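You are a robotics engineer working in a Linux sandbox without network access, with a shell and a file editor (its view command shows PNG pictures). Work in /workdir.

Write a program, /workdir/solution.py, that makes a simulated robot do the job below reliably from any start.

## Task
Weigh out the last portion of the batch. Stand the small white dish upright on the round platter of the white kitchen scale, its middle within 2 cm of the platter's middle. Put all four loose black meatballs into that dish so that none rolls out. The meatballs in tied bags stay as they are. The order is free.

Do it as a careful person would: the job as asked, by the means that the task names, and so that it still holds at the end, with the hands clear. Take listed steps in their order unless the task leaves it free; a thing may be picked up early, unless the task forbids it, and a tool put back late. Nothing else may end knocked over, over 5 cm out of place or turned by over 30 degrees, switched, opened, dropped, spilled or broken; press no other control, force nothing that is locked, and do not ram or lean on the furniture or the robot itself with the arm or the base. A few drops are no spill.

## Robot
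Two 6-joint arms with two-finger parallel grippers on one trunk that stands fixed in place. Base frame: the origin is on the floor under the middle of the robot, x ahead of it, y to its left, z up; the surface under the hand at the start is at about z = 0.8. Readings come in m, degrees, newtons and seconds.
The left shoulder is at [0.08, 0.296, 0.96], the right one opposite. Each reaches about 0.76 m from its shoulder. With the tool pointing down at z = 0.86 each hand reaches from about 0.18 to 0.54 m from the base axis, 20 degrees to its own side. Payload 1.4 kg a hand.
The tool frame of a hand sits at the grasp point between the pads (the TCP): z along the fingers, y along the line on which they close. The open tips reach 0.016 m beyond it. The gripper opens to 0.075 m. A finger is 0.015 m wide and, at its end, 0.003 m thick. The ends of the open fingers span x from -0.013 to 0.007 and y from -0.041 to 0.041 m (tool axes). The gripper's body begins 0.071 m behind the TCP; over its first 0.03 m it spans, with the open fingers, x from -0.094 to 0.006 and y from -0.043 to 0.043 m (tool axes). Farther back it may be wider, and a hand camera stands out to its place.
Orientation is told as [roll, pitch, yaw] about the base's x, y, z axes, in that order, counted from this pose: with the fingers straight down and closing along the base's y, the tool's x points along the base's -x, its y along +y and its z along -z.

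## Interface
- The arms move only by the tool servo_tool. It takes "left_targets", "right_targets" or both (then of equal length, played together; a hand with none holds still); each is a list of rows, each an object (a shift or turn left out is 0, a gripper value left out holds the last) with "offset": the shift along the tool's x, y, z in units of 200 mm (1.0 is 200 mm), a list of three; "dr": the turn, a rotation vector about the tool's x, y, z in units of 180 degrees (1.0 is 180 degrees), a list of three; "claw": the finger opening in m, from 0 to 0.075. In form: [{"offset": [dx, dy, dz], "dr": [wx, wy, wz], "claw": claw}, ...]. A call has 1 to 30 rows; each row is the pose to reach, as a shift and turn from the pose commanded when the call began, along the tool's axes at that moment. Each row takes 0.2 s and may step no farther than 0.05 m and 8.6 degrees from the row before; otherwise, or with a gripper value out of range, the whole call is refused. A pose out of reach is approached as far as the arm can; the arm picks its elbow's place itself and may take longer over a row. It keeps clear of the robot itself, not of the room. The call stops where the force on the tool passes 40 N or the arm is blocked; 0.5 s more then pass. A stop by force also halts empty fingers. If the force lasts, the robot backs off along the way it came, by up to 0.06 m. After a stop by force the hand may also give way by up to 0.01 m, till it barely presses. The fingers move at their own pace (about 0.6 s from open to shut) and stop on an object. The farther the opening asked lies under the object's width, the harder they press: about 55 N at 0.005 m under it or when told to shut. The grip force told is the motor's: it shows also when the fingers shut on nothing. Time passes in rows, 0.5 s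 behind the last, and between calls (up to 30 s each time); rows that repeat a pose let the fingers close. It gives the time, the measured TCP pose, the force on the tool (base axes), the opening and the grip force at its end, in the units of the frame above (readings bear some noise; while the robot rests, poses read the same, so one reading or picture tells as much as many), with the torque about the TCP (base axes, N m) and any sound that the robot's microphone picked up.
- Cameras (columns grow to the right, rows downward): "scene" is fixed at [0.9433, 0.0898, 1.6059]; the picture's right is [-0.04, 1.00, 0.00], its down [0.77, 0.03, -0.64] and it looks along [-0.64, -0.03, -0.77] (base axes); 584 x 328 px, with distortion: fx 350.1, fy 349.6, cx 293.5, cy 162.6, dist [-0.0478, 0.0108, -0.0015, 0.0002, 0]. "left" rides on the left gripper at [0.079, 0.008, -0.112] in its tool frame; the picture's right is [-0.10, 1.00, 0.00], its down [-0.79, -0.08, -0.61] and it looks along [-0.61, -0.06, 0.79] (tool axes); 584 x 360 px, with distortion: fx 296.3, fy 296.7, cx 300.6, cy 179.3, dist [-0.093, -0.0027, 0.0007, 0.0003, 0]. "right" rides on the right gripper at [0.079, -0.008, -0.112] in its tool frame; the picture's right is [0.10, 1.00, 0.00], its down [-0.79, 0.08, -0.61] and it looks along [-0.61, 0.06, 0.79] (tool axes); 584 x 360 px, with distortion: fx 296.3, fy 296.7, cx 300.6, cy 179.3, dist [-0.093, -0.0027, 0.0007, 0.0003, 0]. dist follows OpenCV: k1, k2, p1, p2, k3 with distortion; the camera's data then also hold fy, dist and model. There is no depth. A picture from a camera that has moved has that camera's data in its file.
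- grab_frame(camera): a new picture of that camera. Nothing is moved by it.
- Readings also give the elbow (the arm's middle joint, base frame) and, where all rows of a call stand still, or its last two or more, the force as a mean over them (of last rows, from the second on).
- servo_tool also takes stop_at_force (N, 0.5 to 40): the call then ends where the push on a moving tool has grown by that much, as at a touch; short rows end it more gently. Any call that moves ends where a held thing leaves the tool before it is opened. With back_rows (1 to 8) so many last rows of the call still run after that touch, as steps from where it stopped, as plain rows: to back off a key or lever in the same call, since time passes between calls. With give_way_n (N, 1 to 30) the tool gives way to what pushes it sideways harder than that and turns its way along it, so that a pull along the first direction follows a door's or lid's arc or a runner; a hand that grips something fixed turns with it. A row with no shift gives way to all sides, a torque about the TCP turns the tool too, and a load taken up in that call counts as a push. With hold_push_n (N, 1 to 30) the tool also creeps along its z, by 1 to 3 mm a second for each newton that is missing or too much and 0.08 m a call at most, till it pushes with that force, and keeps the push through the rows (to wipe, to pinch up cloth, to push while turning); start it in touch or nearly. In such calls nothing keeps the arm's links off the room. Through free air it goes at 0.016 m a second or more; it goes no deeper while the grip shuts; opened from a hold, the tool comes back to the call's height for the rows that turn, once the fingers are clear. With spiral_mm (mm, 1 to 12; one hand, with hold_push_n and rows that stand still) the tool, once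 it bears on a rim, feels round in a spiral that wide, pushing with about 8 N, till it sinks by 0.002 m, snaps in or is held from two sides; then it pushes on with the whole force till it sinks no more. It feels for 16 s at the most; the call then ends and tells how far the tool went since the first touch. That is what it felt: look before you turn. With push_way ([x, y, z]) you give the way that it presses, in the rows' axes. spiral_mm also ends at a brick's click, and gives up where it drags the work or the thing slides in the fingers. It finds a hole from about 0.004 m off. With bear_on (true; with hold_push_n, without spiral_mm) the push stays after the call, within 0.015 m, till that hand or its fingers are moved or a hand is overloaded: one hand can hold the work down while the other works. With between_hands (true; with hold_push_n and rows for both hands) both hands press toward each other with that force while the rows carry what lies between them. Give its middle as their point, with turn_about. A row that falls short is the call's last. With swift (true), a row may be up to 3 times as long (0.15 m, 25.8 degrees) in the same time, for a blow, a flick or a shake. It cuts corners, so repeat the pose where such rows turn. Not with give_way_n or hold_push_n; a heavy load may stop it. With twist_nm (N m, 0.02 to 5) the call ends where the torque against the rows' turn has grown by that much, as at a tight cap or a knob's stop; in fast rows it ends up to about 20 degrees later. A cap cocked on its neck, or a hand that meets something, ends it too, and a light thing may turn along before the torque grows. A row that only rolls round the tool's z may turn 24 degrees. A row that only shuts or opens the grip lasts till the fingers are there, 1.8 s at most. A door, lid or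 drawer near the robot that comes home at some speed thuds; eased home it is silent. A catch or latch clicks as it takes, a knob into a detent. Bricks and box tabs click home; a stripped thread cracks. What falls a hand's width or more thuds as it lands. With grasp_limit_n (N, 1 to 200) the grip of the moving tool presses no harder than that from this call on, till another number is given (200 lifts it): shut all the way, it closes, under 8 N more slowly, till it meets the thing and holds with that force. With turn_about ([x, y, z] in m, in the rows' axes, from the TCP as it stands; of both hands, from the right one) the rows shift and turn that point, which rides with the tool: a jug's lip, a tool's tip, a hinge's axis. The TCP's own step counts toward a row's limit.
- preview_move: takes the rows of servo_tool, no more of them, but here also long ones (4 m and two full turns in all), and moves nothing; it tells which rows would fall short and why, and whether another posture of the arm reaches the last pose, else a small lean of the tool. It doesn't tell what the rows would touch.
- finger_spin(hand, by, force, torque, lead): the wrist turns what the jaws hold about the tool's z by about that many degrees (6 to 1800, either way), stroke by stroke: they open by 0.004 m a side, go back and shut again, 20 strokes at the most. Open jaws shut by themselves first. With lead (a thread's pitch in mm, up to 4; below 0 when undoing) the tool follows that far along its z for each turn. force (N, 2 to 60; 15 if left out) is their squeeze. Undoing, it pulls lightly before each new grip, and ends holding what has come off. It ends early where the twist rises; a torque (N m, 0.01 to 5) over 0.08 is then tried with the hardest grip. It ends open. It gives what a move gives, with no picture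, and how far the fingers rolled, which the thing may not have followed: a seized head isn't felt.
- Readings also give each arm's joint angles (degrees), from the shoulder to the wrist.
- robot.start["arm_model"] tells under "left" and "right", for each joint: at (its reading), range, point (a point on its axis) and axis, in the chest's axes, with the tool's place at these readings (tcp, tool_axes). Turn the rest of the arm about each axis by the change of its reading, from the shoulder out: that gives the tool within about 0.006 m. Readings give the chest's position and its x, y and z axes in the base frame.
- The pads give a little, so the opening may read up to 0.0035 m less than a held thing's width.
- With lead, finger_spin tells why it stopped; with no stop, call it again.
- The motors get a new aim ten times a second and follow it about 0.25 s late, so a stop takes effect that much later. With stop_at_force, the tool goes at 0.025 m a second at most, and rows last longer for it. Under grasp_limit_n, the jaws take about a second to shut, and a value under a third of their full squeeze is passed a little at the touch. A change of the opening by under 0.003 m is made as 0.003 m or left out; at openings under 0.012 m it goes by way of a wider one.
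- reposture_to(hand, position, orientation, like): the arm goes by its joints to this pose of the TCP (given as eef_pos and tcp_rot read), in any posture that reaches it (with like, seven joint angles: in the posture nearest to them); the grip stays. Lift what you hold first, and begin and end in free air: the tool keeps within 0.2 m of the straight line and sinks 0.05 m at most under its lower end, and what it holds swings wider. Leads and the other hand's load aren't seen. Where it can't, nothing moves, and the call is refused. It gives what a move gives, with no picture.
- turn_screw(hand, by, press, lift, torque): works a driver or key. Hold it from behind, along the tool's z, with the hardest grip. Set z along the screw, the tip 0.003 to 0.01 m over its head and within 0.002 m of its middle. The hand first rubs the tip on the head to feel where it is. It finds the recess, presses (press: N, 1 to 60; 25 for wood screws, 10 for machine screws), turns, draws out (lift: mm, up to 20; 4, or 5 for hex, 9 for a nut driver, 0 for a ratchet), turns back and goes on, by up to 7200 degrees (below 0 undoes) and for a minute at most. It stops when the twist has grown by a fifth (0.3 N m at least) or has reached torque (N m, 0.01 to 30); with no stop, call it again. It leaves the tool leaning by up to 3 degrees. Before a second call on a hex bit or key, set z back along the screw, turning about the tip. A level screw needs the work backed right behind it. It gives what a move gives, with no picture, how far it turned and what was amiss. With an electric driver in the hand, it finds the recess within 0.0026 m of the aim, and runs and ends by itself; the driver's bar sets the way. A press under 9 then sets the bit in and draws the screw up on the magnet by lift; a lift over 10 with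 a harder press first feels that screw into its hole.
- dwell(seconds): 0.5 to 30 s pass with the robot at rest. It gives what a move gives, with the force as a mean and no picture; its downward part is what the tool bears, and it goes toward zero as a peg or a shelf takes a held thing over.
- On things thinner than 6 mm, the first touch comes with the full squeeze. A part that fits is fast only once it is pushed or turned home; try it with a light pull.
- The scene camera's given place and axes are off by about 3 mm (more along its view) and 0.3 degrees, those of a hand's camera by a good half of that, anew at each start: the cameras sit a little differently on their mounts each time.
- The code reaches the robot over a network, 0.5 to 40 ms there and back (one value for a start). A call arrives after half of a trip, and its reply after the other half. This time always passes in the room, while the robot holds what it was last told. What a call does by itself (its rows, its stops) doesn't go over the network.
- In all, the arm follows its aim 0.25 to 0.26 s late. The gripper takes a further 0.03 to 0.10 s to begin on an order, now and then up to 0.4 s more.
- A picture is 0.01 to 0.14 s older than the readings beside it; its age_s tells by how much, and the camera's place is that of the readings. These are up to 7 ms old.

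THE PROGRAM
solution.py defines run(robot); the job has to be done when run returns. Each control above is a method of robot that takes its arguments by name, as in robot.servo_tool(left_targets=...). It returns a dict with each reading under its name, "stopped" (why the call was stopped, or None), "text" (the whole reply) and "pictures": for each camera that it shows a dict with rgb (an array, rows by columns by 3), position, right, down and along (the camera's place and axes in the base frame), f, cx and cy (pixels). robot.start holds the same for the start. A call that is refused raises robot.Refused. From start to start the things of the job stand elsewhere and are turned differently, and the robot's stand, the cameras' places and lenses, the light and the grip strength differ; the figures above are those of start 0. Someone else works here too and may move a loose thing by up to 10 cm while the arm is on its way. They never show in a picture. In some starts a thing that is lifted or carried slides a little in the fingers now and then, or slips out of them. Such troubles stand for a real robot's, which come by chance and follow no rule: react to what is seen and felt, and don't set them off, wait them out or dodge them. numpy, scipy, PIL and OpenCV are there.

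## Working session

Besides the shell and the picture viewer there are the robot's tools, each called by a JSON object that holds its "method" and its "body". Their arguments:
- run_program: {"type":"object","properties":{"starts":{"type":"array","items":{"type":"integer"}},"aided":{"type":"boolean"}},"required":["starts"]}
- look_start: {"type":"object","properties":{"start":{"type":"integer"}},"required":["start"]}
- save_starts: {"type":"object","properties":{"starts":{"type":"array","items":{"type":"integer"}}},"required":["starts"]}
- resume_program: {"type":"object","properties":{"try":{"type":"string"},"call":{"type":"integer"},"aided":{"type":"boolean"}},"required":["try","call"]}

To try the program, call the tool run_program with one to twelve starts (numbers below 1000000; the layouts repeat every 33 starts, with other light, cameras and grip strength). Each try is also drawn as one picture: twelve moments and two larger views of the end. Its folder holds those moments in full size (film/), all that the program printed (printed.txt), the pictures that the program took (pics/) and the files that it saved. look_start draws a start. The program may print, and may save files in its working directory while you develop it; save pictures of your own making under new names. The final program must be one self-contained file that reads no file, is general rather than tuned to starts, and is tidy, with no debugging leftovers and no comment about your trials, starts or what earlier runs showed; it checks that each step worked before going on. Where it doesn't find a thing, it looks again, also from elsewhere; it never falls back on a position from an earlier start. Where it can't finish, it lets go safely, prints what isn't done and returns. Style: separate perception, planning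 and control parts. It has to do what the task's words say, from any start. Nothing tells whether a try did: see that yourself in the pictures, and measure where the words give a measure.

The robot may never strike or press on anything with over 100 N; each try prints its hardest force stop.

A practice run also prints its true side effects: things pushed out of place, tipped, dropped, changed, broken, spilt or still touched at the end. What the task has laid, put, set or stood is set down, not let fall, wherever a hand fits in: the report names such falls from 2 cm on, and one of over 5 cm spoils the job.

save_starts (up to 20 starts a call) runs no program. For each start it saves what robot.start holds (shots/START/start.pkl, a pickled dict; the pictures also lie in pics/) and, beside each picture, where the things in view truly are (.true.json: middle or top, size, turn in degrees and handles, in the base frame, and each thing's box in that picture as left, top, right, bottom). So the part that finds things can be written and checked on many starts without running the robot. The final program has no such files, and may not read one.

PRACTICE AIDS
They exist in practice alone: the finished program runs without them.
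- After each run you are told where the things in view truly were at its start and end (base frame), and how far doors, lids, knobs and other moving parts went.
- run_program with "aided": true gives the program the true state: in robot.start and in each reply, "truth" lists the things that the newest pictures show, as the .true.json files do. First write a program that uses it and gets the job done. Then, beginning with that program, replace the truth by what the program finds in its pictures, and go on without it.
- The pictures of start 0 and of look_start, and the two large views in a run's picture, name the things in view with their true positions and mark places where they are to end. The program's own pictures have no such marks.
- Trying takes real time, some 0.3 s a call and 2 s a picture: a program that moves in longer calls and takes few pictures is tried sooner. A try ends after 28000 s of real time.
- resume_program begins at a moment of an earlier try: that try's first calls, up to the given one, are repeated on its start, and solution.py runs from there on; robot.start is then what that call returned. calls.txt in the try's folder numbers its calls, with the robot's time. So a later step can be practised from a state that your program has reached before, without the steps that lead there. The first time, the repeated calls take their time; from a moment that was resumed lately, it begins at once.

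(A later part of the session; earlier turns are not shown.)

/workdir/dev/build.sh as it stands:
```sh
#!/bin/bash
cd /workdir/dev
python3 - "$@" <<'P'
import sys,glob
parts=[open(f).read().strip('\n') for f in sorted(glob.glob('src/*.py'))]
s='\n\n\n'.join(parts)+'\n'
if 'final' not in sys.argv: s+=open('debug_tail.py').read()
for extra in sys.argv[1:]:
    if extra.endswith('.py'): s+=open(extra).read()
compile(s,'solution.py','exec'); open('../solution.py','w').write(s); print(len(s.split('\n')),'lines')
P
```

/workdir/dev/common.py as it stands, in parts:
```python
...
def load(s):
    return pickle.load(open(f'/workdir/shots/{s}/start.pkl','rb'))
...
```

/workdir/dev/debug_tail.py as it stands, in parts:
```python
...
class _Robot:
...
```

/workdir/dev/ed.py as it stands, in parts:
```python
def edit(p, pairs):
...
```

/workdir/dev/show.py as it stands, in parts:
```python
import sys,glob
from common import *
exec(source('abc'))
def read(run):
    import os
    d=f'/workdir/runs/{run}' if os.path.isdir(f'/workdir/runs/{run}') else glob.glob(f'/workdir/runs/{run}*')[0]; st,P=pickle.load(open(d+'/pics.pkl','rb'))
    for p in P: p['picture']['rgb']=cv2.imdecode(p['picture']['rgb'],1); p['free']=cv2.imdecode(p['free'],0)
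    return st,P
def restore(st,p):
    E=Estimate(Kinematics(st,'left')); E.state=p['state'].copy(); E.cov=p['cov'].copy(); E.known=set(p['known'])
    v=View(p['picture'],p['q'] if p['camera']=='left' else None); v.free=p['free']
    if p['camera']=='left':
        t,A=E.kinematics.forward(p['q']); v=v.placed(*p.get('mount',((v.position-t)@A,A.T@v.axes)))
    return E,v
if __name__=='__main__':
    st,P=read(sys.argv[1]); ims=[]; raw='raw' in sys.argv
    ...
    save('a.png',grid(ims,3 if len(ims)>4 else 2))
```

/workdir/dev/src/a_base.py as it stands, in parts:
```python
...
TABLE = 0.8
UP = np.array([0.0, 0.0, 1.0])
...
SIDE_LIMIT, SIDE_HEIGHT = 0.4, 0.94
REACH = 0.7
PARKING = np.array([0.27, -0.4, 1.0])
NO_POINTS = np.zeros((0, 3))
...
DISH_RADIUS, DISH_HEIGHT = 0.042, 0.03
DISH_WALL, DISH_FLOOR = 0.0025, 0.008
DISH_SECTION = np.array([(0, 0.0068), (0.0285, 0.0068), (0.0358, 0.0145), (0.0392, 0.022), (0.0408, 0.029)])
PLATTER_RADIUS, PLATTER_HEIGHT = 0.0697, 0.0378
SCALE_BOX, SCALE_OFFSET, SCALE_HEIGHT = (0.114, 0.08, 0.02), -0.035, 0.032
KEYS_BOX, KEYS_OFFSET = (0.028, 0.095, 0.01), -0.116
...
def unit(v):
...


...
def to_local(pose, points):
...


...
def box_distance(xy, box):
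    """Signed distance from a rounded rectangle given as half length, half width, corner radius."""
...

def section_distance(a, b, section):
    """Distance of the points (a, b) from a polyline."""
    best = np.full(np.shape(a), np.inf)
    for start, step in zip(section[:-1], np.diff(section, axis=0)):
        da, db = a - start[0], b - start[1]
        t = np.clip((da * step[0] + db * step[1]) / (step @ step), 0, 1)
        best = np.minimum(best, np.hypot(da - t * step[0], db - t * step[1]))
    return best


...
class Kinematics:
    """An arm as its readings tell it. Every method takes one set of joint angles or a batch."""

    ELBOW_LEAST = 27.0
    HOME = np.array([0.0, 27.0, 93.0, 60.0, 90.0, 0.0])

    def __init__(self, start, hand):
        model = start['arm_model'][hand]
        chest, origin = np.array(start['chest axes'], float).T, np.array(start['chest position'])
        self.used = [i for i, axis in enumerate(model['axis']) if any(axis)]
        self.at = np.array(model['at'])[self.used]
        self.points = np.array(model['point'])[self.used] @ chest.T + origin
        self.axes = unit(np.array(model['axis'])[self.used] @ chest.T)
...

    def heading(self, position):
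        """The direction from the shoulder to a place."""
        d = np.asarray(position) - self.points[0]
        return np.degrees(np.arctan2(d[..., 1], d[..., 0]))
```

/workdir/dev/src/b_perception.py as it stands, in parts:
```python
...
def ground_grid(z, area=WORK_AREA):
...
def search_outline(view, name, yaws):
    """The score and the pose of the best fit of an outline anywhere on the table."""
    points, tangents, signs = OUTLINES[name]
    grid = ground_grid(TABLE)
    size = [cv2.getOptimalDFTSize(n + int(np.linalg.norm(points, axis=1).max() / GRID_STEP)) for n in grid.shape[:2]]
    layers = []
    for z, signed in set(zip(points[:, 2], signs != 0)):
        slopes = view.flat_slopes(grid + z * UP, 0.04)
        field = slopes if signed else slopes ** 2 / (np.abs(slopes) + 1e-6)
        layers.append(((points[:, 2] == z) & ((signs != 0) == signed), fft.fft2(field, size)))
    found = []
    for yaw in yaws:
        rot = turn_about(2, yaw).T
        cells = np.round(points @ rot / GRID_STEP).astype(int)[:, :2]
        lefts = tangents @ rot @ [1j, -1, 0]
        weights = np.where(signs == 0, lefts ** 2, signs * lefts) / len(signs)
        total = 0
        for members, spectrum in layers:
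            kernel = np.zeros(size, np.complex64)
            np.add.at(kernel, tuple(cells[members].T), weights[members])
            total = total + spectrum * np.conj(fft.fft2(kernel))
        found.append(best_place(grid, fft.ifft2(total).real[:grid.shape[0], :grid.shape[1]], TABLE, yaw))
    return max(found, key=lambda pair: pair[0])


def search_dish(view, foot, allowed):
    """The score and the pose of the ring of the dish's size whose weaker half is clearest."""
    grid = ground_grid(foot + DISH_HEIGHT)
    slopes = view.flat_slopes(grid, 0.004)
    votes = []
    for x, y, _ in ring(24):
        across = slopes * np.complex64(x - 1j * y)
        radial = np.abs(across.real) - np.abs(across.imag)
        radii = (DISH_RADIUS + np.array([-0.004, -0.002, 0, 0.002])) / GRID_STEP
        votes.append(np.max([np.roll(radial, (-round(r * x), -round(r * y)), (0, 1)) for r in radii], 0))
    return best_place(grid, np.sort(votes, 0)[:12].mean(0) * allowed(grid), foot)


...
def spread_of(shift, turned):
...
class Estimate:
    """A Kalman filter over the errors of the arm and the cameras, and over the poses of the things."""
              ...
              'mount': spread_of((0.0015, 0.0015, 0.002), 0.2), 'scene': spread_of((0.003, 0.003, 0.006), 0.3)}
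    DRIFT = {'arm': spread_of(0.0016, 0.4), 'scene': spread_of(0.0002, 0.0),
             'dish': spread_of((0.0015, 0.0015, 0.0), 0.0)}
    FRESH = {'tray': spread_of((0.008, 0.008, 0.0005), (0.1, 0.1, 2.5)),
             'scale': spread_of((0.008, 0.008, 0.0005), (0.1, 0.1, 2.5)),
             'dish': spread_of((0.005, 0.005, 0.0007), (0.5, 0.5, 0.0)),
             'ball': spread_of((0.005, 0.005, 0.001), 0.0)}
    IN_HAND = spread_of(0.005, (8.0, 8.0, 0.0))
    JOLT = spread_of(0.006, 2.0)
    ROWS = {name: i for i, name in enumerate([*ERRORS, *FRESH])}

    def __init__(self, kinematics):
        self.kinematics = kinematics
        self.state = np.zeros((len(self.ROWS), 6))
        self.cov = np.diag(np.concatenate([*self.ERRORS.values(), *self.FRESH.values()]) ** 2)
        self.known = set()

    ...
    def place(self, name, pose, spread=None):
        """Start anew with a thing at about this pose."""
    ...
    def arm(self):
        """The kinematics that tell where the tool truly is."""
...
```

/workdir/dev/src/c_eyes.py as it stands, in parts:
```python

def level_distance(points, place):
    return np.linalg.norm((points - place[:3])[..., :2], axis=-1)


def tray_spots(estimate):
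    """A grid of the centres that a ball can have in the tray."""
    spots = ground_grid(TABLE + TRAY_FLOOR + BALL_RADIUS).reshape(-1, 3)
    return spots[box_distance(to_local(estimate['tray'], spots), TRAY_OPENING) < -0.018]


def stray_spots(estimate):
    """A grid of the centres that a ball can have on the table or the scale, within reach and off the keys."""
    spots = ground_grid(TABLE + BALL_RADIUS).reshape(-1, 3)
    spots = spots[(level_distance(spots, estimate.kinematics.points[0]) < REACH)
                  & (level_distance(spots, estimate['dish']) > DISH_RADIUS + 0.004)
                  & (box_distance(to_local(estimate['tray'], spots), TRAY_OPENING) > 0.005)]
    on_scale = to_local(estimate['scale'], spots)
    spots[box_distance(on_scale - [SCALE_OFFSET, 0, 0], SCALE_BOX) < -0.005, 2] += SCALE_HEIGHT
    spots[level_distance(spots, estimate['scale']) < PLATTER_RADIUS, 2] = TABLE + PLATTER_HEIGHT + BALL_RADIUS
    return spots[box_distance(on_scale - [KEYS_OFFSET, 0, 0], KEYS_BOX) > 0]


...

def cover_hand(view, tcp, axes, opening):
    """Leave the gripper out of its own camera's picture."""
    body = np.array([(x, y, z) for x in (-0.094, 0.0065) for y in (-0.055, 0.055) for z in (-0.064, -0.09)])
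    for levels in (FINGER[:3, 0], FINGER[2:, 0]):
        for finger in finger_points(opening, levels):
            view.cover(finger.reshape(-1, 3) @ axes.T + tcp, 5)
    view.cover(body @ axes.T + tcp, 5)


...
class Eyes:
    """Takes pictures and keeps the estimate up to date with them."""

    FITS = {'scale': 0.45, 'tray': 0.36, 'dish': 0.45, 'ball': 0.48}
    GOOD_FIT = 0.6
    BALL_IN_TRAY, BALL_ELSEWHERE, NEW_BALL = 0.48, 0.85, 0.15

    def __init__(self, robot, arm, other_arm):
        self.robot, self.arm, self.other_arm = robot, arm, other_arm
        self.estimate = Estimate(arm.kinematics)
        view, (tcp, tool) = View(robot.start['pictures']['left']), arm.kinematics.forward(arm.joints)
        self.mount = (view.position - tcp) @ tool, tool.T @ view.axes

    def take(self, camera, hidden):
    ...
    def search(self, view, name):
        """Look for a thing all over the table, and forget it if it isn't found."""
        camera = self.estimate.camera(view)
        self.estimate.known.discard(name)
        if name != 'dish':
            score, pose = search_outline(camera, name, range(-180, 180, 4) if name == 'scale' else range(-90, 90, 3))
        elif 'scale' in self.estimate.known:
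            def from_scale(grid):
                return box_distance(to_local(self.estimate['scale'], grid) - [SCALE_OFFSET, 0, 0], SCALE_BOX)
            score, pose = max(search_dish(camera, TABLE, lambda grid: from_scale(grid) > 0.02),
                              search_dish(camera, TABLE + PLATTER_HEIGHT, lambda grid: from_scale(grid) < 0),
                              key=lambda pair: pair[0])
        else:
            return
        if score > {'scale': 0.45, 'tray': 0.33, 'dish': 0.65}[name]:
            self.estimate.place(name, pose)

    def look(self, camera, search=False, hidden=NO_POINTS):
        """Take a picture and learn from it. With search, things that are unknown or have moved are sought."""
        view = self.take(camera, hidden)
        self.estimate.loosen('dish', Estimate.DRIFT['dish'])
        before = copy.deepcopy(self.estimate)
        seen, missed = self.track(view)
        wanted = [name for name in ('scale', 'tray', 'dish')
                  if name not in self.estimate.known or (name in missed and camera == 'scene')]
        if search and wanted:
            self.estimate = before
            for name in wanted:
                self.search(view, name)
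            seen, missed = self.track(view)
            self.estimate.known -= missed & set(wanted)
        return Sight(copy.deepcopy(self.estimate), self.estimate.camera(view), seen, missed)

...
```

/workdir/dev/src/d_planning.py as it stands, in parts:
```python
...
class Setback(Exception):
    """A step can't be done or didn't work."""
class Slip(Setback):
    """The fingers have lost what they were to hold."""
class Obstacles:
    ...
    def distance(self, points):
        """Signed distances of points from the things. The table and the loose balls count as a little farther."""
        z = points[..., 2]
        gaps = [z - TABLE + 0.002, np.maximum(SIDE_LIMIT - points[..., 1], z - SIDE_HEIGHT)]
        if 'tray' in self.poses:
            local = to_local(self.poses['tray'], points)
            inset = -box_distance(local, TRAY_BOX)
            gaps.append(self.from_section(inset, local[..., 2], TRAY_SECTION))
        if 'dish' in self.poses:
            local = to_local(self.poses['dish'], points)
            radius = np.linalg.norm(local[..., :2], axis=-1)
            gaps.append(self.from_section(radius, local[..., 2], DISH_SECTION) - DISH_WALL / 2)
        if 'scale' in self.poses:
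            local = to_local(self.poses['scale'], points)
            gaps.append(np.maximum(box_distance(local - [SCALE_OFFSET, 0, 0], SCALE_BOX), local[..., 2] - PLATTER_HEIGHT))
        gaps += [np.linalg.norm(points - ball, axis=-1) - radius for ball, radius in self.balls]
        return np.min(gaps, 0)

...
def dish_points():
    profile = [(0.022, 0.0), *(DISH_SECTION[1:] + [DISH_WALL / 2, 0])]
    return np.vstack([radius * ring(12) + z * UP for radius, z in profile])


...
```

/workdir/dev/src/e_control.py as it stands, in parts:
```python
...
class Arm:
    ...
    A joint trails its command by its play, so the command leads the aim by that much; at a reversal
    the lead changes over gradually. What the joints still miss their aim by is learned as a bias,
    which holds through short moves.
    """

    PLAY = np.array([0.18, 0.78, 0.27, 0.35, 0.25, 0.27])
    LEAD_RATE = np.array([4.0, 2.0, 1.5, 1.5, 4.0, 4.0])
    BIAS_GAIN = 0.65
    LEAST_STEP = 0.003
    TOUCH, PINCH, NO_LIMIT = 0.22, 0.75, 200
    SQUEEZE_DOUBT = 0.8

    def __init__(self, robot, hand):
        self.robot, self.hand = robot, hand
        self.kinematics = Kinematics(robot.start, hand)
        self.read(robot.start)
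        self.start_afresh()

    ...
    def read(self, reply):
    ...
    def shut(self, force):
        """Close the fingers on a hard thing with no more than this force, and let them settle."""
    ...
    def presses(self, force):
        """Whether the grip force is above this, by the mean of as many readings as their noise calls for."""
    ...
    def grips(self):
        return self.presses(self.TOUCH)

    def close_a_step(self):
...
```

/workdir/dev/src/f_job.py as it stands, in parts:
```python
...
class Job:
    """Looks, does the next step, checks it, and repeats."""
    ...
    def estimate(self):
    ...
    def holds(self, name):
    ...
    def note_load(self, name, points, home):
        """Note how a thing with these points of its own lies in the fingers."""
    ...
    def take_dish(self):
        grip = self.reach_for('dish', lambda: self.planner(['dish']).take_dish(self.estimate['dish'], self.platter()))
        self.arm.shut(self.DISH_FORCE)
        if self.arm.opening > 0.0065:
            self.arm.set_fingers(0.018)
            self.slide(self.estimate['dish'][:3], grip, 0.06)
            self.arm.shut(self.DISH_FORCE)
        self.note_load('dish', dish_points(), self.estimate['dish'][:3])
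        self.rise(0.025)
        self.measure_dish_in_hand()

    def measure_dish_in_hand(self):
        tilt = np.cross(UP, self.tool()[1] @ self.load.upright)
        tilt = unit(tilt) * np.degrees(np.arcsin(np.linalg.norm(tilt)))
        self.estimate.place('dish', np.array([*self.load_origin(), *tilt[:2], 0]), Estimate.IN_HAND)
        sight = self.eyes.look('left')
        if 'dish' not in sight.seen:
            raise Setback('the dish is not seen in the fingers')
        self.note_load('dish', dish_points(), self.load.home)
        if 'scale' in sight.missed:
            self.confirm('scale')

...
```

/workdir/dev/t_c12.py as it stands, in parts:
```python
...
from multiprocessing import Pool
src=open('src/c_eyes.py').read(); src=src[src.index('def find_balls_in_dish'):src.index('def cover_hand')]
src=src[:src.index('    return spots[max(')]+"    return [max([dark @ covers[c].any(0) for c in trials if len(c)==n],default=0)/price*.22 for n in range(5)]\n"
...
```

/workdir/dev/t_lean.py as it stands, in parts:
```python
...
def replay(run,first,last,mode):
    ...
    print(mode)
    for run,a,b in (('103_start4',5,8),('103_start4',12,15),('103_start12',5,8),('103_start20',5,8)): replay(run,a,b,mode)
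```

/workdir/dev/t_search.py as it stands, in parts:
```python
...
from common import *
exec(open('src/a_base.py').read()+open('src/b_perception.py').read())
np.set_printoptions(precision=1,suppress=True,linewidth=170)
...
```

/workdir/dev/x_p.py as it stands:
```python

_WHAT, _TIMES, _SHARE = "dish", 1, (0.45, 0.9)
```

```bash
cd /workdir/dev; python3 - <<'P'
from ed import edit
edit('src/a_base.py', [('''def section_distance(a, b, section):''', '''def level_distance(points, place):
    return np.linalg.norm((points - place[:3])[..., :2], axis=-1)


def from_scale(scale, points):
    """Signed level distance of points from the body of a scale at this pose."""
    return box_distance(to_local(scale, points) - [SCALE_OFFSET, 0, 0], SCALE_BOX)


def section_distance(a, b, section):''')])
edit('src/c_eyes.py', [('''def level_distance(points, place):
    return np.linalg.norm((points - place[:3])[..., :2], axis=-1)


''', ''),
('''    on_scale = to_local(estimate['scale'], spots)
    spots[box_distance(on_scale - [SCALE_OFFSET, 0, 0], SCALE_BOX) < -0.005, 2] += SCALE_HEIGHT
''','''    spots[from_scale(estimate['scale'], spots) < -0.005, 2] += SCALE_HEIGHT
'''),
('''box_distance(on_scale - [KEYS_OFFSET''', '''box_distance(to_local(estimate['scale'], spots) - [KEYS_OFFSET'''),
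(('''        if name != 'dish':
            score, pose = search_outline''', '''    def look(self, camera'''), '''        if name != 'dish':
            score, pose = search_outline(camera, name, range(-180, 180, 4) if name == 'scale' else range(-90, 90, 3))
            if score > self.FINDS[name]:
                self.estimate.place(name, pose)
        elif 'scale' in self.estimate.known:
            scale = self.estimate['scale']
            score, pose = max(search_dish(camera, TABLE, lambda grid: from_scale(scale, grid) > 0.02),
                              search_dish(camera, TABLE + PLATTER_HEIGHT, lambda grid: from_scale(scale, grid) < 0),
                              key=lambda pair: pair[0])
            if score > self.FINDS[name]:
                self.estimate.place(name, *likely_rest(pose, scale))

'''),
('''    GOOD_FIT = 0.6
''','''    FINDS = {'scale': 0.45, 'tray': 0.33, 'dish': 0.65}
    GOOD_FIT = 0.6
'''),
('''def cover_hand(view''', '''def likely_rest(dish, scale):
    """The likely pose of a dish whose rim was found as if it stood level, and the spread of that pose.

    Where it touches the scale without standing on the platter, it may lean.
    """
    gap = from_scale(scale, dish[:3])
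    if gap > DISH_RADIUS + 0.003 or level_distance(dish[:3], scale) < PLATTER_RADIUS - DISH_FOOT:
        return dish, Estimate.FRESH['dish']
    if gap < 0:
        return dish, Estimate.IN_HAND
    away = unit(from_scale(scale, dish[:3] + 0.001 * np.eye(3)) - gap)
    return dish + np.append(0.006 * UP - 0.009 * away, 18 * np.cross(UP, away)), Estimate.LEANING


def cover_hand(view''')])
edit('src/a_base.py', [("DISH_WALL, DISH_FLOOR = 0.0025, 0.008", "DISH_WALL, DISH_FLOOR, DISH_FOOT = 0.0025, 0.008, 0.022")])
edit('src/b_perception.py', [('''    JOLT = spread_of''', '''    LEANING = spread_of((0.008, 0.008, 0.004), (11.0, 11.0, 0.0))
    JOLT = spread_of''')])
edit('src/d_planning.py', [("profile = [(0.022, 0.0)", "profile = [(DISH_FOOT, 0.0)"),
('''            local = to_local(self.poses['scale'], points)
            gaps.append(np.maximum(box_distance(local - [SCALE_OFFSET, 0, 0], SCALE_BOX), local[..., 2] - PLATTER_HEIGHT))
''','''            gaps.append(np.maximum(from_scale(self.poses['scale'], points), z - self.poses['scale'][2] - PLATTER_HEIGHT))
''')])
edit('src/e_control.py', [('''        return self.presses(self.TOUCH)
''', '''        """Whether the fingers press on a thing rather than on nothing or on each other."""
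        return self.opening > self.THINNEST and self.presses(self.TOUCH)
'''), ("    LEAST_STEP = 0.003\n", "    LEAST_STEP, THINNEST = 0.003, 0.0015\n")])
edit('src/f_job.py', [('''            self.arm.shut(self.DISH_FORCE)
        self.note_load('dish',''', '''            self.arm.shut(self.DISH_FORCE)
        if not self.arm.grips():
            raise Setback("the dish's rim is not between the fingers")
        self.note_load('dish','''),
('''    def measure_dish_in_hand(self):
''', '''    def measure_dish_in_hand(self):
        if not self.arm.grips():
            raise Slip('the dish has left the fingers')
''')])
P
cat ed.py; grep -n "def search" -A22 src/c_eyes.py
cat > t_lean2.py <<'P'
import t_lean,show
from t_lean import *
for run,a,b in (('103_start4',5,8),('103_start4',12,15),('103_start12',5,8),('103_start20',5,8),('103_start1',5,8),('103_start9',8,11)): replay(run,a,b,None)
show.DISH_RADIUS_=0
import types
src=open('src/c_eyes.py').read(); i=src.index('def likely_rest'); j=src.index('def cover_hand')
exec(src[i:j].replace('DISH_RADIUS + 0.003','DISH_RADIUS + 0.06'),show.__dict__)
print('level dish, leaning prior')
for run,a,b in (('103_start1',5,8),('103_start25',5,8),('102_start23',5,8)): replay(run,a,b,None)
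P
grep -n "LOOK\|== " ../runs/103_start9/dbg.txt | sed -n 12,24p | cut -c1-150; python3 t_lean2.py
```

```text
def edit(p, pairs):
    s=open(p).read()
    for a,b in pairs:
        if isinstance(a,tuple):
            i=s.index(a[0]); j=s.index(a[1],i); s=s[:i]+b+s[j:]
        else:
            assert s.count(a)==1,(p,a,s.count(a)); s=s.replace(a,b)
    open(p,'w').write(s)
205:    def search(self, view, name):
206-        """Look for a thing all over the table, and forget it if it isn't found."""
207-        camera = self.estimate.camera(view)
208-        self.estimate.known.discard(name)
209-        if name != 'dish':
210-            score, pose = search_outline(camera, name, range(-180, 180, 4) if name == 'scale' else range(-90, 90, 3))
211-            if score > self.FINDS[name]:
212-                self.estimate.place(name, pose)
213-        elif 'scale' in self.estimate.known:
214-            scale = self.estimate['scale']
215-            score, pose = max(search_dish(camera, TABLE, lambda grid: from_scale(scale, grid) > 0.02),
216-                              search_dish(camera, TABLE + PLATTER_HEIGHT, lambda grid: from_scale(scale, grid) < 0),
217-                              key=lambda pair: pair[0])
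218-            if score > self.FINDS[name]:
219-                self.estimate.place(name, *likely_rest(pose, scale))
220-
221-    def look(self, camera, search=False, hidden=NO_POINTS):
222-        """Take a picture and learn from it. With search, things that are unknown or have moved are sought."""
223-        view = self.take(camera, hidden)
224-        self.estimate.loosen('dish', Estimate.DRIFT['dish'])
225-        before = copy.deepcopy(self.estimate)
226-        seen, missed = self.track(view)
227-        wanted = [name for name in ('scale', 'tray', 'dish')
32:  28.6 == stand_dish call 22
37:  33.1 == recover call 24
40:  35.0 == survey call 26
43:  38.4 LOOK #9 scene arm [0.2 0.3 0. ] 0.0deg d[109.5, -150.9, -22.0] d0.13 s0.83 t0.99 / s0.83 t0.99 / d0.75 s0.83 t0.99 
44:  38.4 LOOK #10 left arm [ 0.7 -2.3  1.2] 0.5deg d[0.8, -1.1, 0.3] f0.46 / d0.48 s0.84 t0.79 / d0.46 s0.83 t0.82 
48:  38.4 == take_dish call 30
52:  42.6 LOOK #11 left arm [-1.7  1.6 -1.9] 0.4deg d[1.7, 0.2, 0.2] d0.47 s0.87 / d0.49 s0.87 
56:  45.9 LOOK #12 left arm [ 1.1  1.3 -0.6] 0.2deg d[-1.4, 4.1, -0.1] d0.64 s0.87 
63:  53.8 LOOK #13 left arm [-0.9 -0.2 -0.7] 0.1deg d[4.0, 2.6, -1.6] d0.86 s0.85 
65:  53.8 == stand_dish call 42
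68:  57.2 LOOK #14 left arm [-1.5  0.7  0.6] 0.2deg d[1.4, 0.2, -0.3] d0.96 
79:  66.0 == survey call 51
82:  69.6 LOOK #15 scene arm [-0.4  0.1  0. ] 0.0deg d[3.2, -1.2, -0.0] d0.93 s0.74 t0.99 
103_start4 33 - [-89.8 146.   10.6] t[0. 0.] f0.00 | S [-2.6  2.  -0.6] t[-26.4  -6. ] f0.93 | S [-2.3  1.  -0.3] t[-27.3  -6.3] f0.94 | S [-2.4  0.7  0.1] t[-28.2  -6. ] f0.98
103_start4 28 - [-24.5   6.9  20.2] t[0. 0.] f0.00 | S [-4.8  1.1 -0.9] t[-21. -10.] f0.84 | S [-3.2  0.8 -1. ] t[-21.8  -9.9] f0.94 | S [-3.4  1.  -0.1] t[-22.5  -9.4] f0.98
103_start12 14 S [ 2.3 -5.5 -0.1] t[-12.5   7.3] f0.95 | S [-2.2 -6.1 -5.2] t[-15.1   5.7] f0.85 | S [-1.1 -6.5 -4.5] t[-15.1   5.1] f0.69 | S [ 1.9 -5.2 -2.9] t[-13.8   1.7] f0.98
103_start20 23 S [-4.9  0.3 -3.4] t[-17.    7.1] f0.70 | S [-6.5  0.4 -5.6] t[-19.    4.1] f0.76 | S [-5.5  0.8 -4.8] t[-19.    2.6] f0.70 | S [-4.4  1.  -3.9] t[-19.1   0.8] f0.73
103_start1 0 S [-3.6 -1.3 -0. ] t[0.  0.1] f0.83 | S [-3.5 -2.2  0.2] t[0.1 0. ] f0.59 | S [-4.7 -0.7  0.3] t[-0.1 -0.1] f0.83 | S [-5.1 -0.3  0.5] t[-0.4 -0.2] f0.87
103_start9 5 S [  6.8   3.8 -23. ] t[0.  0.1] f0.50 | S [ 111.5 -148.4  -18. ] t[-15.2   7.6] f0.81 | S [ 109.5 -149.2  -21.3] t[-16.5   2.8] f0.75 | S [ 110.4 -148.7  -20.7] t[-16.2   1.9] f0.61
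level dish, leaning prior
103_start1 0 S [-0.4 -3.7  4.7] t[-1.8  5.3] f0.88 | S [-3.  -2.6  0.9] t[-0.9  2.1] f0.61 | S [-4.8 -1.   1.1] t[-2.1  0.8] f0.96 | S [-5.2 -0.5  1.4] t[-2.9  0.3] f0.96
103_start25 0 S [ 1.4 -4.   5.4] t[-0.6  2.5] f0.88 | S [-0.6 -0.   0.2] t[-1.4  0. ] f0.80 | S [-2.   0.2  0.6] t[-1.2 -1. ] f0.93 | S [-2.4  0.6  0.9] t[-1.2 -1.7] f0.91
102_start23 0 S [ 2.1 -2.9 -0. ] t[0.2 0.1] f0.67 | S [ 0.2 -0.2 -0.5] t[ 0.2 -0.1] f0.88 | S [ 0.6  1.1 -0.5] t[ 0.2 -0.2] f0.99 | S [ 0.4  1.2 -0.4] t[ 0.  -0.3] f0.87
```

```bash
cd /workdir/dev; echo '
_WHAT, _TIMES, _SHARE = "dish", 1, (0.62, 0.88)' > x_p.py; ./build.sh x_drop.py x_p.py
```

```text
1572 lines
```

{"method": "run_program", "body": {"starts": [4,7,11,19,30], "aided": true}}

```text
start 4: the program ran to its end; ended at 313 s after 240 calls; force stops 0; side effects: none; picture: runs/104_start4/film.png
truly, at the start (base frame, m): dip dish middle [0.37, 0.173, 0.815], turned -16.0 degrees; scale platter middle [0.465, -0.08, 0.834], turned -90.0 degrees; black meatball middle [0.546, 0.17, 0.814], turned -14.0 degrees; black meatball middle [0.575, 0.115, 0.814], turned -173.0 degrees; black meatball middle [0.539, 0.229, 0.814], turned 145.0 degrees; black meatball middle [0.588, 0.226, 0.815], turned -56.0 degrees; light key middle [0.349, -0.136, 0.828], slid to -0.0 (shut 0.0, open 0.001); tare key middle [0.349, -0.114, 0.828], slid to -0.0 (shut 0.0, open 0.001); power key middle [0.349, -0.092, 0.828], slid to -0.0 (shut 0.0, open 0.001); kitchen scale middle [0.43, -0.08, 0.816], turned -90.0 degrees; zip bag of flour middle [0.543, -0.53, 0.828], turned -76.0 degrees; tied meatball bag middle [0.662, -0.267, 0.839], turned -90.0 degrees; zip bag of flour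 middle [0.551, -0.536, 0.82], turned -83.0 degrees; zip bag of flour middle [0.559, -0.542, 0.812], turned -93.0 degrees; pack of plastic bags middle [0.669, -0.413, 0.811], turned -92.0 degrees; zip bag of flour middle [0.567, -0.546, 0.804], turned -86.0 degrees
truly, at the end (base frame, m): dip dish middle [0.469, -0.087, 0.853], turned -133.0 degrees; scale platter middle [0.465, -0.08, 0.834], turned -90.0 degrees; black meatball middle [0.455, -0.084, 0.859], turned -15.0 degrees; black meatball middle [0.49, -0.092, 0.859], turned -120.0 degrees; black meatball middle [0.478, -0.07, 0.859], turned 176.0 degrees; black meatball middle [0.465, -0.105, 0.86], turned -144.0 degrees; power key middle [0.349, -0.092, 0.828], slid to -0.0 (shut 0.0, open 0.001); kitchen scale middle [0.43, -0.08, 0.816], turned -90.0 degrees; light key middle [0.349, -0.136, 0.828], slid to -0.0 (shut 0.0, open 0.001); tare key middle [0.349, -0.114, 0.828], slid to -0.0 (shut 0.0, open 0.001); zip bag of flour middle [0.543, -0.53, 0.828], turned -76.0 degrees; zip bag of flour middle [0.551, -0.536, 0.82], turned -83.0 degrees; steel tray middle [0.659, 0.18, 0.824], turned -93.0 degrees; zip bag of flour middle [0.559, -0.542, 0.812], turned -93.0 degrees; zip bag of flour middle [0.567, -0.546, 0.804], turned -86.0 degrees; pack of plastic bags middle [0.669, -0.413, 0.811], turned -92.0 degrees
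truly, parts that move: light key slides from 0 (shut) to 1 (open) mm: -0 at the start, -0 to -0 on the way, -0 at the end; tare key slides from 0 (shut) to 1 (open) mm: -0 at the start, -0 to -0 on the way, -0 at the end; power key slides from 0 (shut) to 1 (open) mm: -0 at the start, -0 to -0 on the way, -0 at the end
hook lets go at [450.  -5. 862.] share 0.78 after 0
Setback: hook.
Done: the dish stands on the platter with all the meatballs.

start 7: the program ran to its end; ended at 294 s after 229 calls; force stops 0; side effects: none; picture: runs/104_start7/film.png
truly, at the start (base frame, m): dip dish middle [0.35, 0.117, 0.815], turned -142.0 degrees; scale platter middle [0.465, -0.08, 0.834], turned -90.0 degrees; black meatball middle [0.546, 0.17, 0.814], turned -14.0 degrees; black meatball middle [0.575, 0.115, 0.814], turned -173.0 degrees; black meatball middle [0.539, 0.229, 0.814], turned 145.0 degrees; black meatball middle [0.588, 0.226, 0.815], turned -56.0 degrees; power key middle [0.349, -0.092, 0.828], slid to -0.0 (shut 0.0, open 0.001); tare key middle [0.349, -0.114, 0.828], slid to -0.0 (shut 0.0, open 0.001); light key middle [0.349, -0.136, 0.828], slid to -0.0 (shut 0.0, open 0.001); kitchen scale middle [0.43, -0.08, 0.816], turned -90.0 degrees; steel tray middle [0.659, 0.18, 0.825], turned -93.0 degrees
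truly, at the end (base frame, m): dip dish middle [0.468, -0.085, 0.853], turned -83.0 degrees; scale platter middle [0.465, -0.08, 0.834], turned -90.0 degrees; black meatball middle [0.457, -0.102, 0.86], turned 20.0 degrees; black meatball middle [0.485, -0.096, 0.859], turned -149.0 degrees; black meatball middle [0.484, -0.071, 0.859], turned 171.0 degrees; black meatball middle [0.458, -0.075, 0.86], turned -90.0 degrees; power key middle [0.349, -0.092, 0.828], slid to -0.0 (shut 0.0, open 0.001); kitchen scale middle [0.43, -0.08, 0.816], turned -90.0 degrees; light key middle [0.349, -0.136, 0.828], slid to -0.0 (shut 0.0, open 0.001); tare key middle [0.349, -0.114, 0.828], slid to -0.0 (shut 0.0, open 0.001); zip bag of flour middle [0.543, -0.53, 0.828], turned -76.0 degrees; zip bag of flour middle [0.551, -0.536, 0.82], turned -83.0 degrees; steel tray middle [0.659, 0.18, 0.824], turned -93.0 degrees; zip bag of flour middle [0.559, -0.542, 0.812], turned -93.0 degrees; zip bag of flour middle [0.567, -0.546, 0.804], turned -86.0 degrees; pack of plastic bags middle [0.669, -0.413, 0.811], turned -92.0 degrees
truly, parts that move: power key slides from 0 (shut) to 1 (open) mm: -0 at the start, -0 to -0 on the way, -0 at the end; tare key slides from 0 (shut) to 1 (open) mm: -0 at the start, -0 to -0 on the way, -0 at the end; light key slides from 0 (shut) to 1 (open) mm: -0 at the start, -0 to -0 on the way, -0 at the end
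hook lets go at [448. -44. 864.] share 0.87 after 0
Setback: hook.
Done: the dish stands on the platter with all the meatballs.

start 11: the program ran to its end; ended at 313 s after 247 calls; force stops 0; side effects: none; picture: runs/104_start11/film.png
truly, at the start (base frame, m): dip dish middle [0.4, 0.153, 0.815], turned -155.0 degrees; scale platter middle [0.465, -0.03, 0.834], turned -90.0 degrees; black meatball middle [0.546, 0.22, 0.814], turned -14.0 degrees; black meatball middle [0.575, 0.165, 0.814], turned -173.0 degrees; black meatball middle [0.539, 0.279, 0.814], turned 145.0 degrees; black meatball middle [0.588, 0.276, 0.815], turned -56.0 degrees; light key middle [0.349, -0.086, 0.828], slid to -0.0 (shut 0.0, open 0.001); zip bag of flour middle [0.543, -0.48, 0.828], turned -76.0 degrees; tare key middle [0.349, -0.064, 0.828], slid to -0.0 (shut 0.0, open 0.001); zip bag of flour middle [0.551, -0.486, 0.82], turned -83.0 degrees; zip bag of flour middle [0.559, -0.492, 0.812], turned -93.0 degrees; power key middle [0.349, -0.042, 0.828], slid to -0.0 (shut 0.0, open 0.001); zip bag of flour middle [0.567, -0.496, 0.804], turned -86.0 degrees; kitchen scale middle [0.43, -0.03, 0.816], turned -90.0 degrees; tied meatball bag middle [0.662, -0.217, 0.839], turned -90.0 degrees; pack of plastic bags middle [0.669, -0.363, 0.811], turned -92.0 degrees
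truly, at the end (base frame, m): dip dish middle [0.468, -0.035, 0.853], turned 136.0 degrees; scale platter middle [0.465, -0.03, 0.834], turned -90.0 degrees; black meatball middle [0.461, -0.051, 0.859], turned -120.0 degrees; black meatball middle [0.488, -0.043, 0.859], turned -119.0 degrees; black meatball middle [0.479, -0.019, 0.859], turned 38.0 degrees; black meatball middle [0.45, -0.025, 0.859], turned -75.0 degrees; power key middle [0.349, -0.042, 0.828], slid to -0.0 (shut 0.0, open 0.001); kitchen scale middle [0.43, -0.03, 0.816], turned -90.0 degrees; tare key middle [0.349, -0.064, 0.828], slid to -0.0 (shut 0.0, open 0.001); light key middle [0.349, -0.086, 0.828], slid to -0.0 (shut 0.0, open 0.001); zip bag of flour middle [0.543, -0.48, 0.828], turned -76.0 degrees; zip bag of flour middle [0.551, -0.486, 0.82], turned -83.0 degrees; zip bag of flour middle [0.559, -0.492, 0.812], turned -93.0 degrees; zip bag of flour middle [0.567, -0.496, 0.804], turned -86.0 degrees; steel tray middle [0.659, 0.23, 0.824], turned -93.0 degrees; pack of plastic bags middle [0.669, -0.363, 0.811], turned -92.0 degrees
truly, parts that move: light key slides from 0 (shut) to 1 (open) mm: -0 at the start, -0 to -0 on the way, -0 at the end; tare key slides from 0 (shut) to 1 (open) mm: -0 at the start, -0 to -0 on the way, -0 at the end; power key slides from 0 (shut) to 1 (open) mm: -0 at the start, -0 to -0 on the way, -0 at the end
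hook lets go at [454.   8. 863.] share 0.87 after 0
Setback: hook.
Done: the dish stands on the platter with all the meatballs.

start 19: the program ran to its end; ended at 326 s after 262 calls; force stops 0; side effects: none; picture: runs/104_start19/film.png
truly, at the start (base frame, m): dip dish middle [0.33, 0.088, 0.815], turned -37.0 degrees; scale platter middle [0.515, -0.08, 0.834], turned -90.0 degrees; black meatball middle [0.596, 0.17, 0.814], turned -14.0 degrees; black meatball middle [0.625, 0.115, 0.814], turned -173.0 degrees; black meatball middle [0.589, 0.229, 0.814], turned 145.0 degrees; black meatball middle [0.638, 0.226, 0.815], turned -56.0 degrees; power key middle [0.399, -0.092, 0.828], slid to -0.0 (shut 0.0, open 0.001); tare key middle [0.399, -0.114, 0.828], slid to -0.0 (shut 0.0, open 0.001); light key middle [0.399, -0.136, 0.828], slid to -0.0 (shut 0.0, open 0.001); kitchen scale middle [0.48, -0.08, 0.816], turned -90.0 degrees; steel tray middle [0.709, 0.18, 0.825], turned -93.0 degrees
truly, at the end (base frame, m): dip dish middle [0.519, -0.082, 0.853], turned 53.0 degrees; scale platter middle [0.516, -0.081, 0.834], turned -89.0 degrees; black meatball middle [0.505, -0.096, 0.86], turned 18.0 degrees; black meatball middle [0.531, -0.093, 0.859], turned -104.0 degrees; black meatball middle [0.534, -0.067, 0.859], turned 174.0 degrees; black meatball middle [0.507, -0.066, 0.859], turned -90.0 degrees; power key middle [0.399, -0.092, 0.828], slid to -0.0 (shut 0.0, open 0.001); kitchen scale middle [0.48, -0.08, 0.816], turned -90.0 degrees; tare key middle [0.399, -0.114, 0.828], slid to -0.0 (shut 0.0, open 0.001); light key middle [0.399, -0.136, 0.828], slid to -0.0 (shut 0.0, open 0.001); zip bag of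 flour middle [0.593, -0.53, 0.828], turned -76.0 degrees; steel tray middle [0.709, 0.18, 0.824], turned -93.0 degrees; zip bag of flour middle [0.601, -0.536, 0.82], turned -83.0 degrees; zip bag of flour middle [0.609, -0.542, 0.812], turned -93.0 degrees; zip bag of flour middle [0.617, -0.546, 0.804], turned -86.0 degrees
truly, parts that move: power key slides from 0 (shut) to 1 (open) mm: -0 at the start, -0 to -0 on the way, -0 at the end; tare key slides from 0 (shut) to 1 (open) mm: -0 at the start, -0 to -0 on the way, -0 at the end; light key slides from 0 (shut) to 1 (open) mm: -0 at the start, -0 to -0 on the way, -0 at the end
hook lets go at [464. -40. 875.] share 0.75 after 0
Setback: hook.
Done: the dish stands on the platter with all the meatballs.

start 30: the program ran to its end; ended at 149 s after 142 calls; force stops 0; side effects: dip dish tipped; picture: runs/104_start30/film.png
truly, at the start (base frame, m): dip dish middle [0.288, 0.158, 0.815], turned -35.0 degrees; scale platter middle [0.465, -0.03, 0.834], turned -90.0 degrees; black meatball middle [0.546, 0.22, 0.814], turned -14.0 degrees; black meatball middle [0.575, 0.165, 0.814], turned -173.0 degrees; black meatball middle [0.539, 0.279, 0.814], turned 145.0 degrees; black meatball middle [0.588, 0.276, 0.815], turned -56.0 degrees; light key middle [0.349, -0.086, 0.828], slid to -0.0 (shut 0.0, open 0.001); zip bag of flour middle [0.543, -0.48, 0.828], turned -76.0 degrees; tare key middle [0.349, -0.064, 0.828], slid to -0.0 (shut 0.0, open 0.001); zip bag of flour middle [0.551, -0.486, 0.82], turned -83.0 degrees; zip bag of flour middle [0.559, -0.492, 0.812], turned -93.0 degrees; power key middle [0.349, -0.042, 0.828], slid to -0.0 (shut 0.0, open 0.001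); zip bag of flour middle [0.567, -0.496, 0.804], turned -86.0 degrees; kitchen scale middle [0.43, -0.03, 0.816], turned -90.0 degrees; tied meatball bag middle [0.662, -0.217, 0.839], turned -90.0 degrees; pack of plastic bags middle [0.669, -0.363, 0.811], turned -92.0 degrees
truly, at the end (base frame, m): dip dish middle [0.429, 0.1, 0.845], turned -14.0 degrees; scale platter middle [0.465, -0.03, 0.834], turned -90.0 degrees; black meatball middle [0.546, 0.22, 0.814], turned -14.0 degrees; black meatball middle [0.575, 0.165, 0.814], turned -173.0 degrees; black meatball middle [0.539, 0.279, 0.814], turned 145.0 degrees; black meatball middle [0.588, 0.276, 0.815], turned -56.0 degrees; power key middle [0.349, -0.042, 0.828], slid to -0.0 (shut 0.0, open 0.001); kitchen scale middle [0.43, -0.03, 0.816], turned -90.0 degrees; tare key middle [0.349, -0.064, 0.828], slid to -0.0 (shut 0.0, open 0.001); light key middle [0.349, -0.086, 0.828], slid to -0.0 (shut 0.0, open 0.001); zip bag of flour middle [0.543, -0.48, 0.828], turned -76.0 degrees; zip bag of flour middle [0.551, -0.486, 0.82], turned -83.0 degrees; zip bag of flour middle [0.559, -0.492, 0.812], turned -93.0 degrees; zip bag of flour middle [0.567, -0.496, 0.804], turned -86.0 degrees; steel tray middle [0.659, 0.23, 0.825], turned -93.0 degrees; pack of plastic bags middle [0.669, -0.363, 0.811], turned -92.0 degrees
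truly, parts that move: light key slides from 0 (shut) to 1 (open) mm: -0 at the start, -0 to -0 on the way, -0 at the end; tare key slides from 0 (shut) to 1 (open) mm: -0 at the start, -0 to -0 on the way, -0 at the end; power key slides from 0 (shut) to 1 (open) mm: -0 at the start, -0 to -0 on the way, -0 at the end
hook lets go at [421.  39. 867.] share 0.67 after 0
Setback: hook.
Setback: the scale, the tray or the dish is not to be seen.
Setback: the scale, the tray or the dish is not to be seen.
Setback: no room or reach to take the dish.
Setback: no room or reach to take the dish.
Setback: no room or reach to take the dish.
Setback: no room or reach to take the dish.
Setback: no room or reach to take the dish.
Setback: no room or reach to take the dish.
Setback: no room or reach to take the dish.
Setback: no room or reach to take the dish.
Setback: no room or reach to take the dish.
Setback: no room or reach to take the dish.
Setback: no room or reach to take the dish.
Setback: no room or reach to take the dish.
Setback: no room or reach to take the dish.
Setback: no room or reach to take the dish.
Setback: no room or reach to take the dish.
Setback: no room or reach to take the dish.
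Setback: no room or reach to take the dish.
Not done: the dish is not seen in the middle of the scale's platter; only 0 of the 4 meatballs are seen in the dish.
```

```bash
cd /workdir/dev; sed -n '26,75p' ../runs/104_start30/dbg.txt | grep -v "balls\|settled\|claw\|move left" | cut -c1-175; python3 - <<'P'
import pickle
st,P=pickle.load(open('../runs/104_start30/pics.pkl','rb'))
print(len(P),[ (i,p['truth'].get('dip dish')) for i,p in enumerate(P) if i in (5,6,7,30)])
P
python3 show.py 104_start30 5 6 8 10 12 -1 >/dev/null
```

```text
  25.1   LANDED [ 0.4 -0.2  0.4] ang 0.8 F [0.0, -0.2, 2.4]
  29.8 LOOK #8 left arm [ 0.6 -0.4  0.1] 0.0deg d[1.8, 1.3, -1.3] d0.93 s0.91 
  29.8   in hand [ -3.5 -30.2  43.1] up [  4.5 -16.4 -98.5] tilt [-2.2 -1. ] foot [290.5 158.2 824.1]
  29.8 == stand_dish call 22
  29.8   plan set_dish at [465.9 -32.2 838.1] off [-12.2  34.8  37.7] tilt 10 lean -9 open 20 room 19.7 q [29. 61. 39. 78. 80. 50.]
  33.8 SETBACK hook < move_dish stand_dish hover _travel2
  33.8 == recover call 24
  35.7 == survey call 26
  38.8 LOOK #9 scene arm [ 0. -0.  0.] 0.0deg  d0.16 s0.77 t0.85 / s0.77 t0.86 / s0.77 t0.86 
  38.8 LOOK #10 left arm [-2.4 -1.2 -0.1] 0.3deg  f0.32 / s0.89 t0.83 / s0.89 t0.83 
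  42.5 LOOK #11 scene arm [0. 0. 0.] 0.0deg  s0.76 t0.87 / s0.76 t0.87 
  42.5 LOOK #12 left arm [-1.3 -0.5 -0.3] 0.1deg  f0.80 / t0.91 / t0.91 
  46.8 LOOK #13 scene arm [0. 0. 0.] 0.0deg  s0.80 t0.86 / s0.80 t0.86 
  46.8 LOOK #14 left arm [ 0.6  0.6 -1.8] 0.6deg  f0.67 / t0.65 / t0.65 
  51.7 LOOK #15 scene arm [0. 0. 0.] 0.0deg  s0.76 t0.86 / s0.76 t0.86 
  51.7 LOOK #16 left arm [0.1 1.3 3.7] 0.6deg  f0.15 / s0.94 t0.95 / s0.94 t0.95 
  56.0 LOOK #17 scene arm [ 0. -0.  0.] 0.0deg  s0.76 t0.87 / s0.76 t0.87 
  56.0 LOOK #18 left arm [ 1.2 -0.2 -2.6] 0.2deg  f0.79 / s0.91 t0.66 / s0.91 t0.66 
  60.4 LOOK #19 scene arm [-0. -0.  0.] 0.0deg  s0.76 t0.83 / s0.76 t0.83 
  60.4 LOOK #20 left arm [-1.4  0.1  1.7] 0.3deg  f0.49 / t0.89 / t0.89 
  60.4 SETBACK the scale, the tray or the dish is not to be seen < survey
  60.4 == recover call 45
  62.6 == survey call 46
  65.0 LOOK #21 scene arm [0. 0. 0.] 0.0deg  s0.78 t0.85 / s0.78 t0.85 
  65.0 LOOK #22 left arm [ 0.6 -0.6 -0.8] 0.2deg  f0.35 / s0.91 t0.85 / s0.91 t0.85 
  68.7 LOOK #23 scene arm [0. 0. 0.] 0.0deg  s0.76 t0.87 / s0.76 t0.87 
  68.7 LOOK #24 left arm [-0.4 -0.5  0.6] 0.3deg  f0.79 / t0.91 / t0.91 
  73.0 LOOK #25 scene arm [0. 0. 0.] 0.0deg  s0.81 t0.86 / s0.81 t0.86 
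  73.0 LOOK #26 left arm [ 0.3  0.6 -1.6] 0.4deg  f0.77 / t0.66 / t0.66 
  77.8 LOOK #27 scene arm [-0. -0.  0.] 0.0deg  s0.76 t0.86 / s0.76 t0.86 
  77.8 LOOK #28 left arm [-0.2  1.   2.3] 0.4deg  f0.16 / s0.94 t0.95 / s0.94 t0.95 
73 [(5, [{'name': 'dip dish', 'centre': [0.288, 0.158, 0.815], 'size': [0.085, 0.083, 0.03], 'yaw': -35.0, 'tilt': 0, 'foot_top_z': [0.8, 0.83]}]), (6, [{'name': 'dip dish', 'centre': [0.288, 0.158, 0.815], 'size': [0.085, 0.083, 0.03], 'yaw': -35.0, 'tilt': 0, 'foot_top_z': [0.8, 0.83]}]), (7, [{'name': 'dip dish', 'centre': [0.288, 0.158, 0.815], 'size': [0.085, 0.083, 0.03], 'yaw': -35.0, 'tilt': 0, 'foot_top_z': [0.8, 0.83]}]), (30, [{'name': 'dip dish', 'centre': [0.429, 0.1, 0.845], 'size': [0.085, 0.083, 0.03], 'yaw': -14.0, 'tilt': 115, 'foot_top_z': [0.798, 0.892]}])]
```

View /workdir/view/a.png

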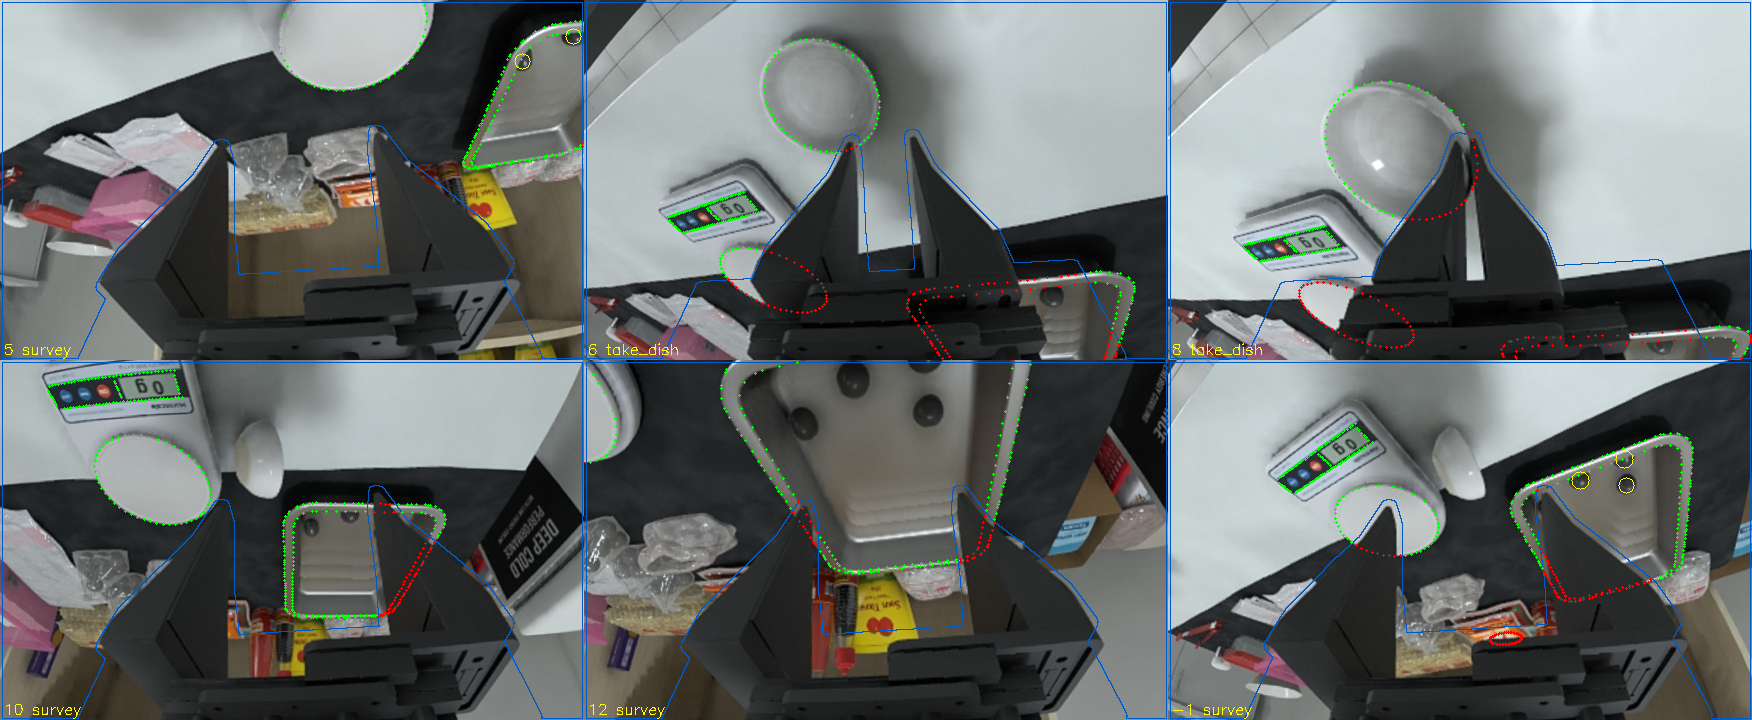

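```bash
cd /workdir/dev; python3 - <<'P'
from ed import edit
edit('src/a_base.py', [('''    def heading(self, position):''', '''    def spans(self, points):
        """Whether points are near enough to the shoulder to be worth a try."""
        return level_distance(points, self.points[0]) < self.REACH

    def heading(self, position):'''),
("REACH = 0.7\n", ""), ("    ELBOW_LEAST = 27.0\n", "    REACH, ELBOW_LEAST = 0.7, 27.0\n")])
edit('src/c_eyes.py', [('''    spots = spots[(level_distance(spots, estimate.kinematics.points[0]) < REACH)
                  & (level_distance(spots, estimate['dish']) > DISH_RADIUS + 0.004)
''', '''    spots = spots[estimate.kinematics.spans(spots) & (level_distance(spots, estimate['dish']) > DISH_RADIUS + 0.004)
'''),
(('''            scale = self.estimate['scale']
''', '''            if score > self.FINDS[name]:
                self.estimate.place(name, *likely'''), '''            grid = ground_grid(TABLE)
            gaps, near = from_scale(self.estimate['scale'], grid), self.estimate.kinematics.spans(grid)
            score, pose = max(search_dish(camera, TABLE, near & (gaps > 0.02)),
                              search_dish(camera, TABLE + PLATTER_HEIGHT, gaps < 0), key=lambda pair: pair[0])
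'''), ("likely_rest(pose, scale))", "likely_rest(pose, self.estimate['scale']))")])
edit('src/b_perception.py', [("* allowed(grid), foot)", "* allowed, foot)")])
P
cat > x_blind.py <<'P'

_grab = _Robot.grab_frame
_MODE = {}
def _grab2(s, camera):
    r = _grab(s, camera)
    if _MODE.get('blind'):
        p = r['pictures'][camera]; p['rgb'] = np.full_like(p['rgb'], _MODE['blind'] - 1)
    return r
_Robot.grab_frame = _grab2
_travel = Job.travel
def _travel2(self, goal):
    k = _MODE.setdefault('k', int(abs(sum(self.arm.robot.start['left_eef_pos'])) * 1e4) % 4)
    _travel(self, goal)
    if 'blind' not in _MODE and self.holds('dish' if k % 2 else 'ball') and (k % 2 or self.delivered == 1):
        _MODE['blind'] = 1 if k < 2 else 129
        print('blind, mode', k)
        Job.STEP_LIMIT = 0
        if k >= 2:
            def no(self): raise Setback('hook forbids put_back')
            Job.put_back = no
Job.travel = _travel2
Job.STEP_LIMIT = 3
P
./build.sh x_blind.py; python3 - <<'P'
from common import *
for s in range(20): 
    try: print(s,int(abs(sum(load(s)['left_eef_pos']))*1e4)%4,end=' | ')
    except Exception as e: pass
P
```

```text
1578 lines
0 3 | 1 3 | 2 0 | 3 2 | 4 2 | 5 2 | 6 3 | 7 2 | 8 0 | 9 3 | 10 3 | 11 0 | 12 2 | 13 2 | 14 2 | 15 2 | 16 0 | 17 2 | 18 3 | 19 3 | 
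```

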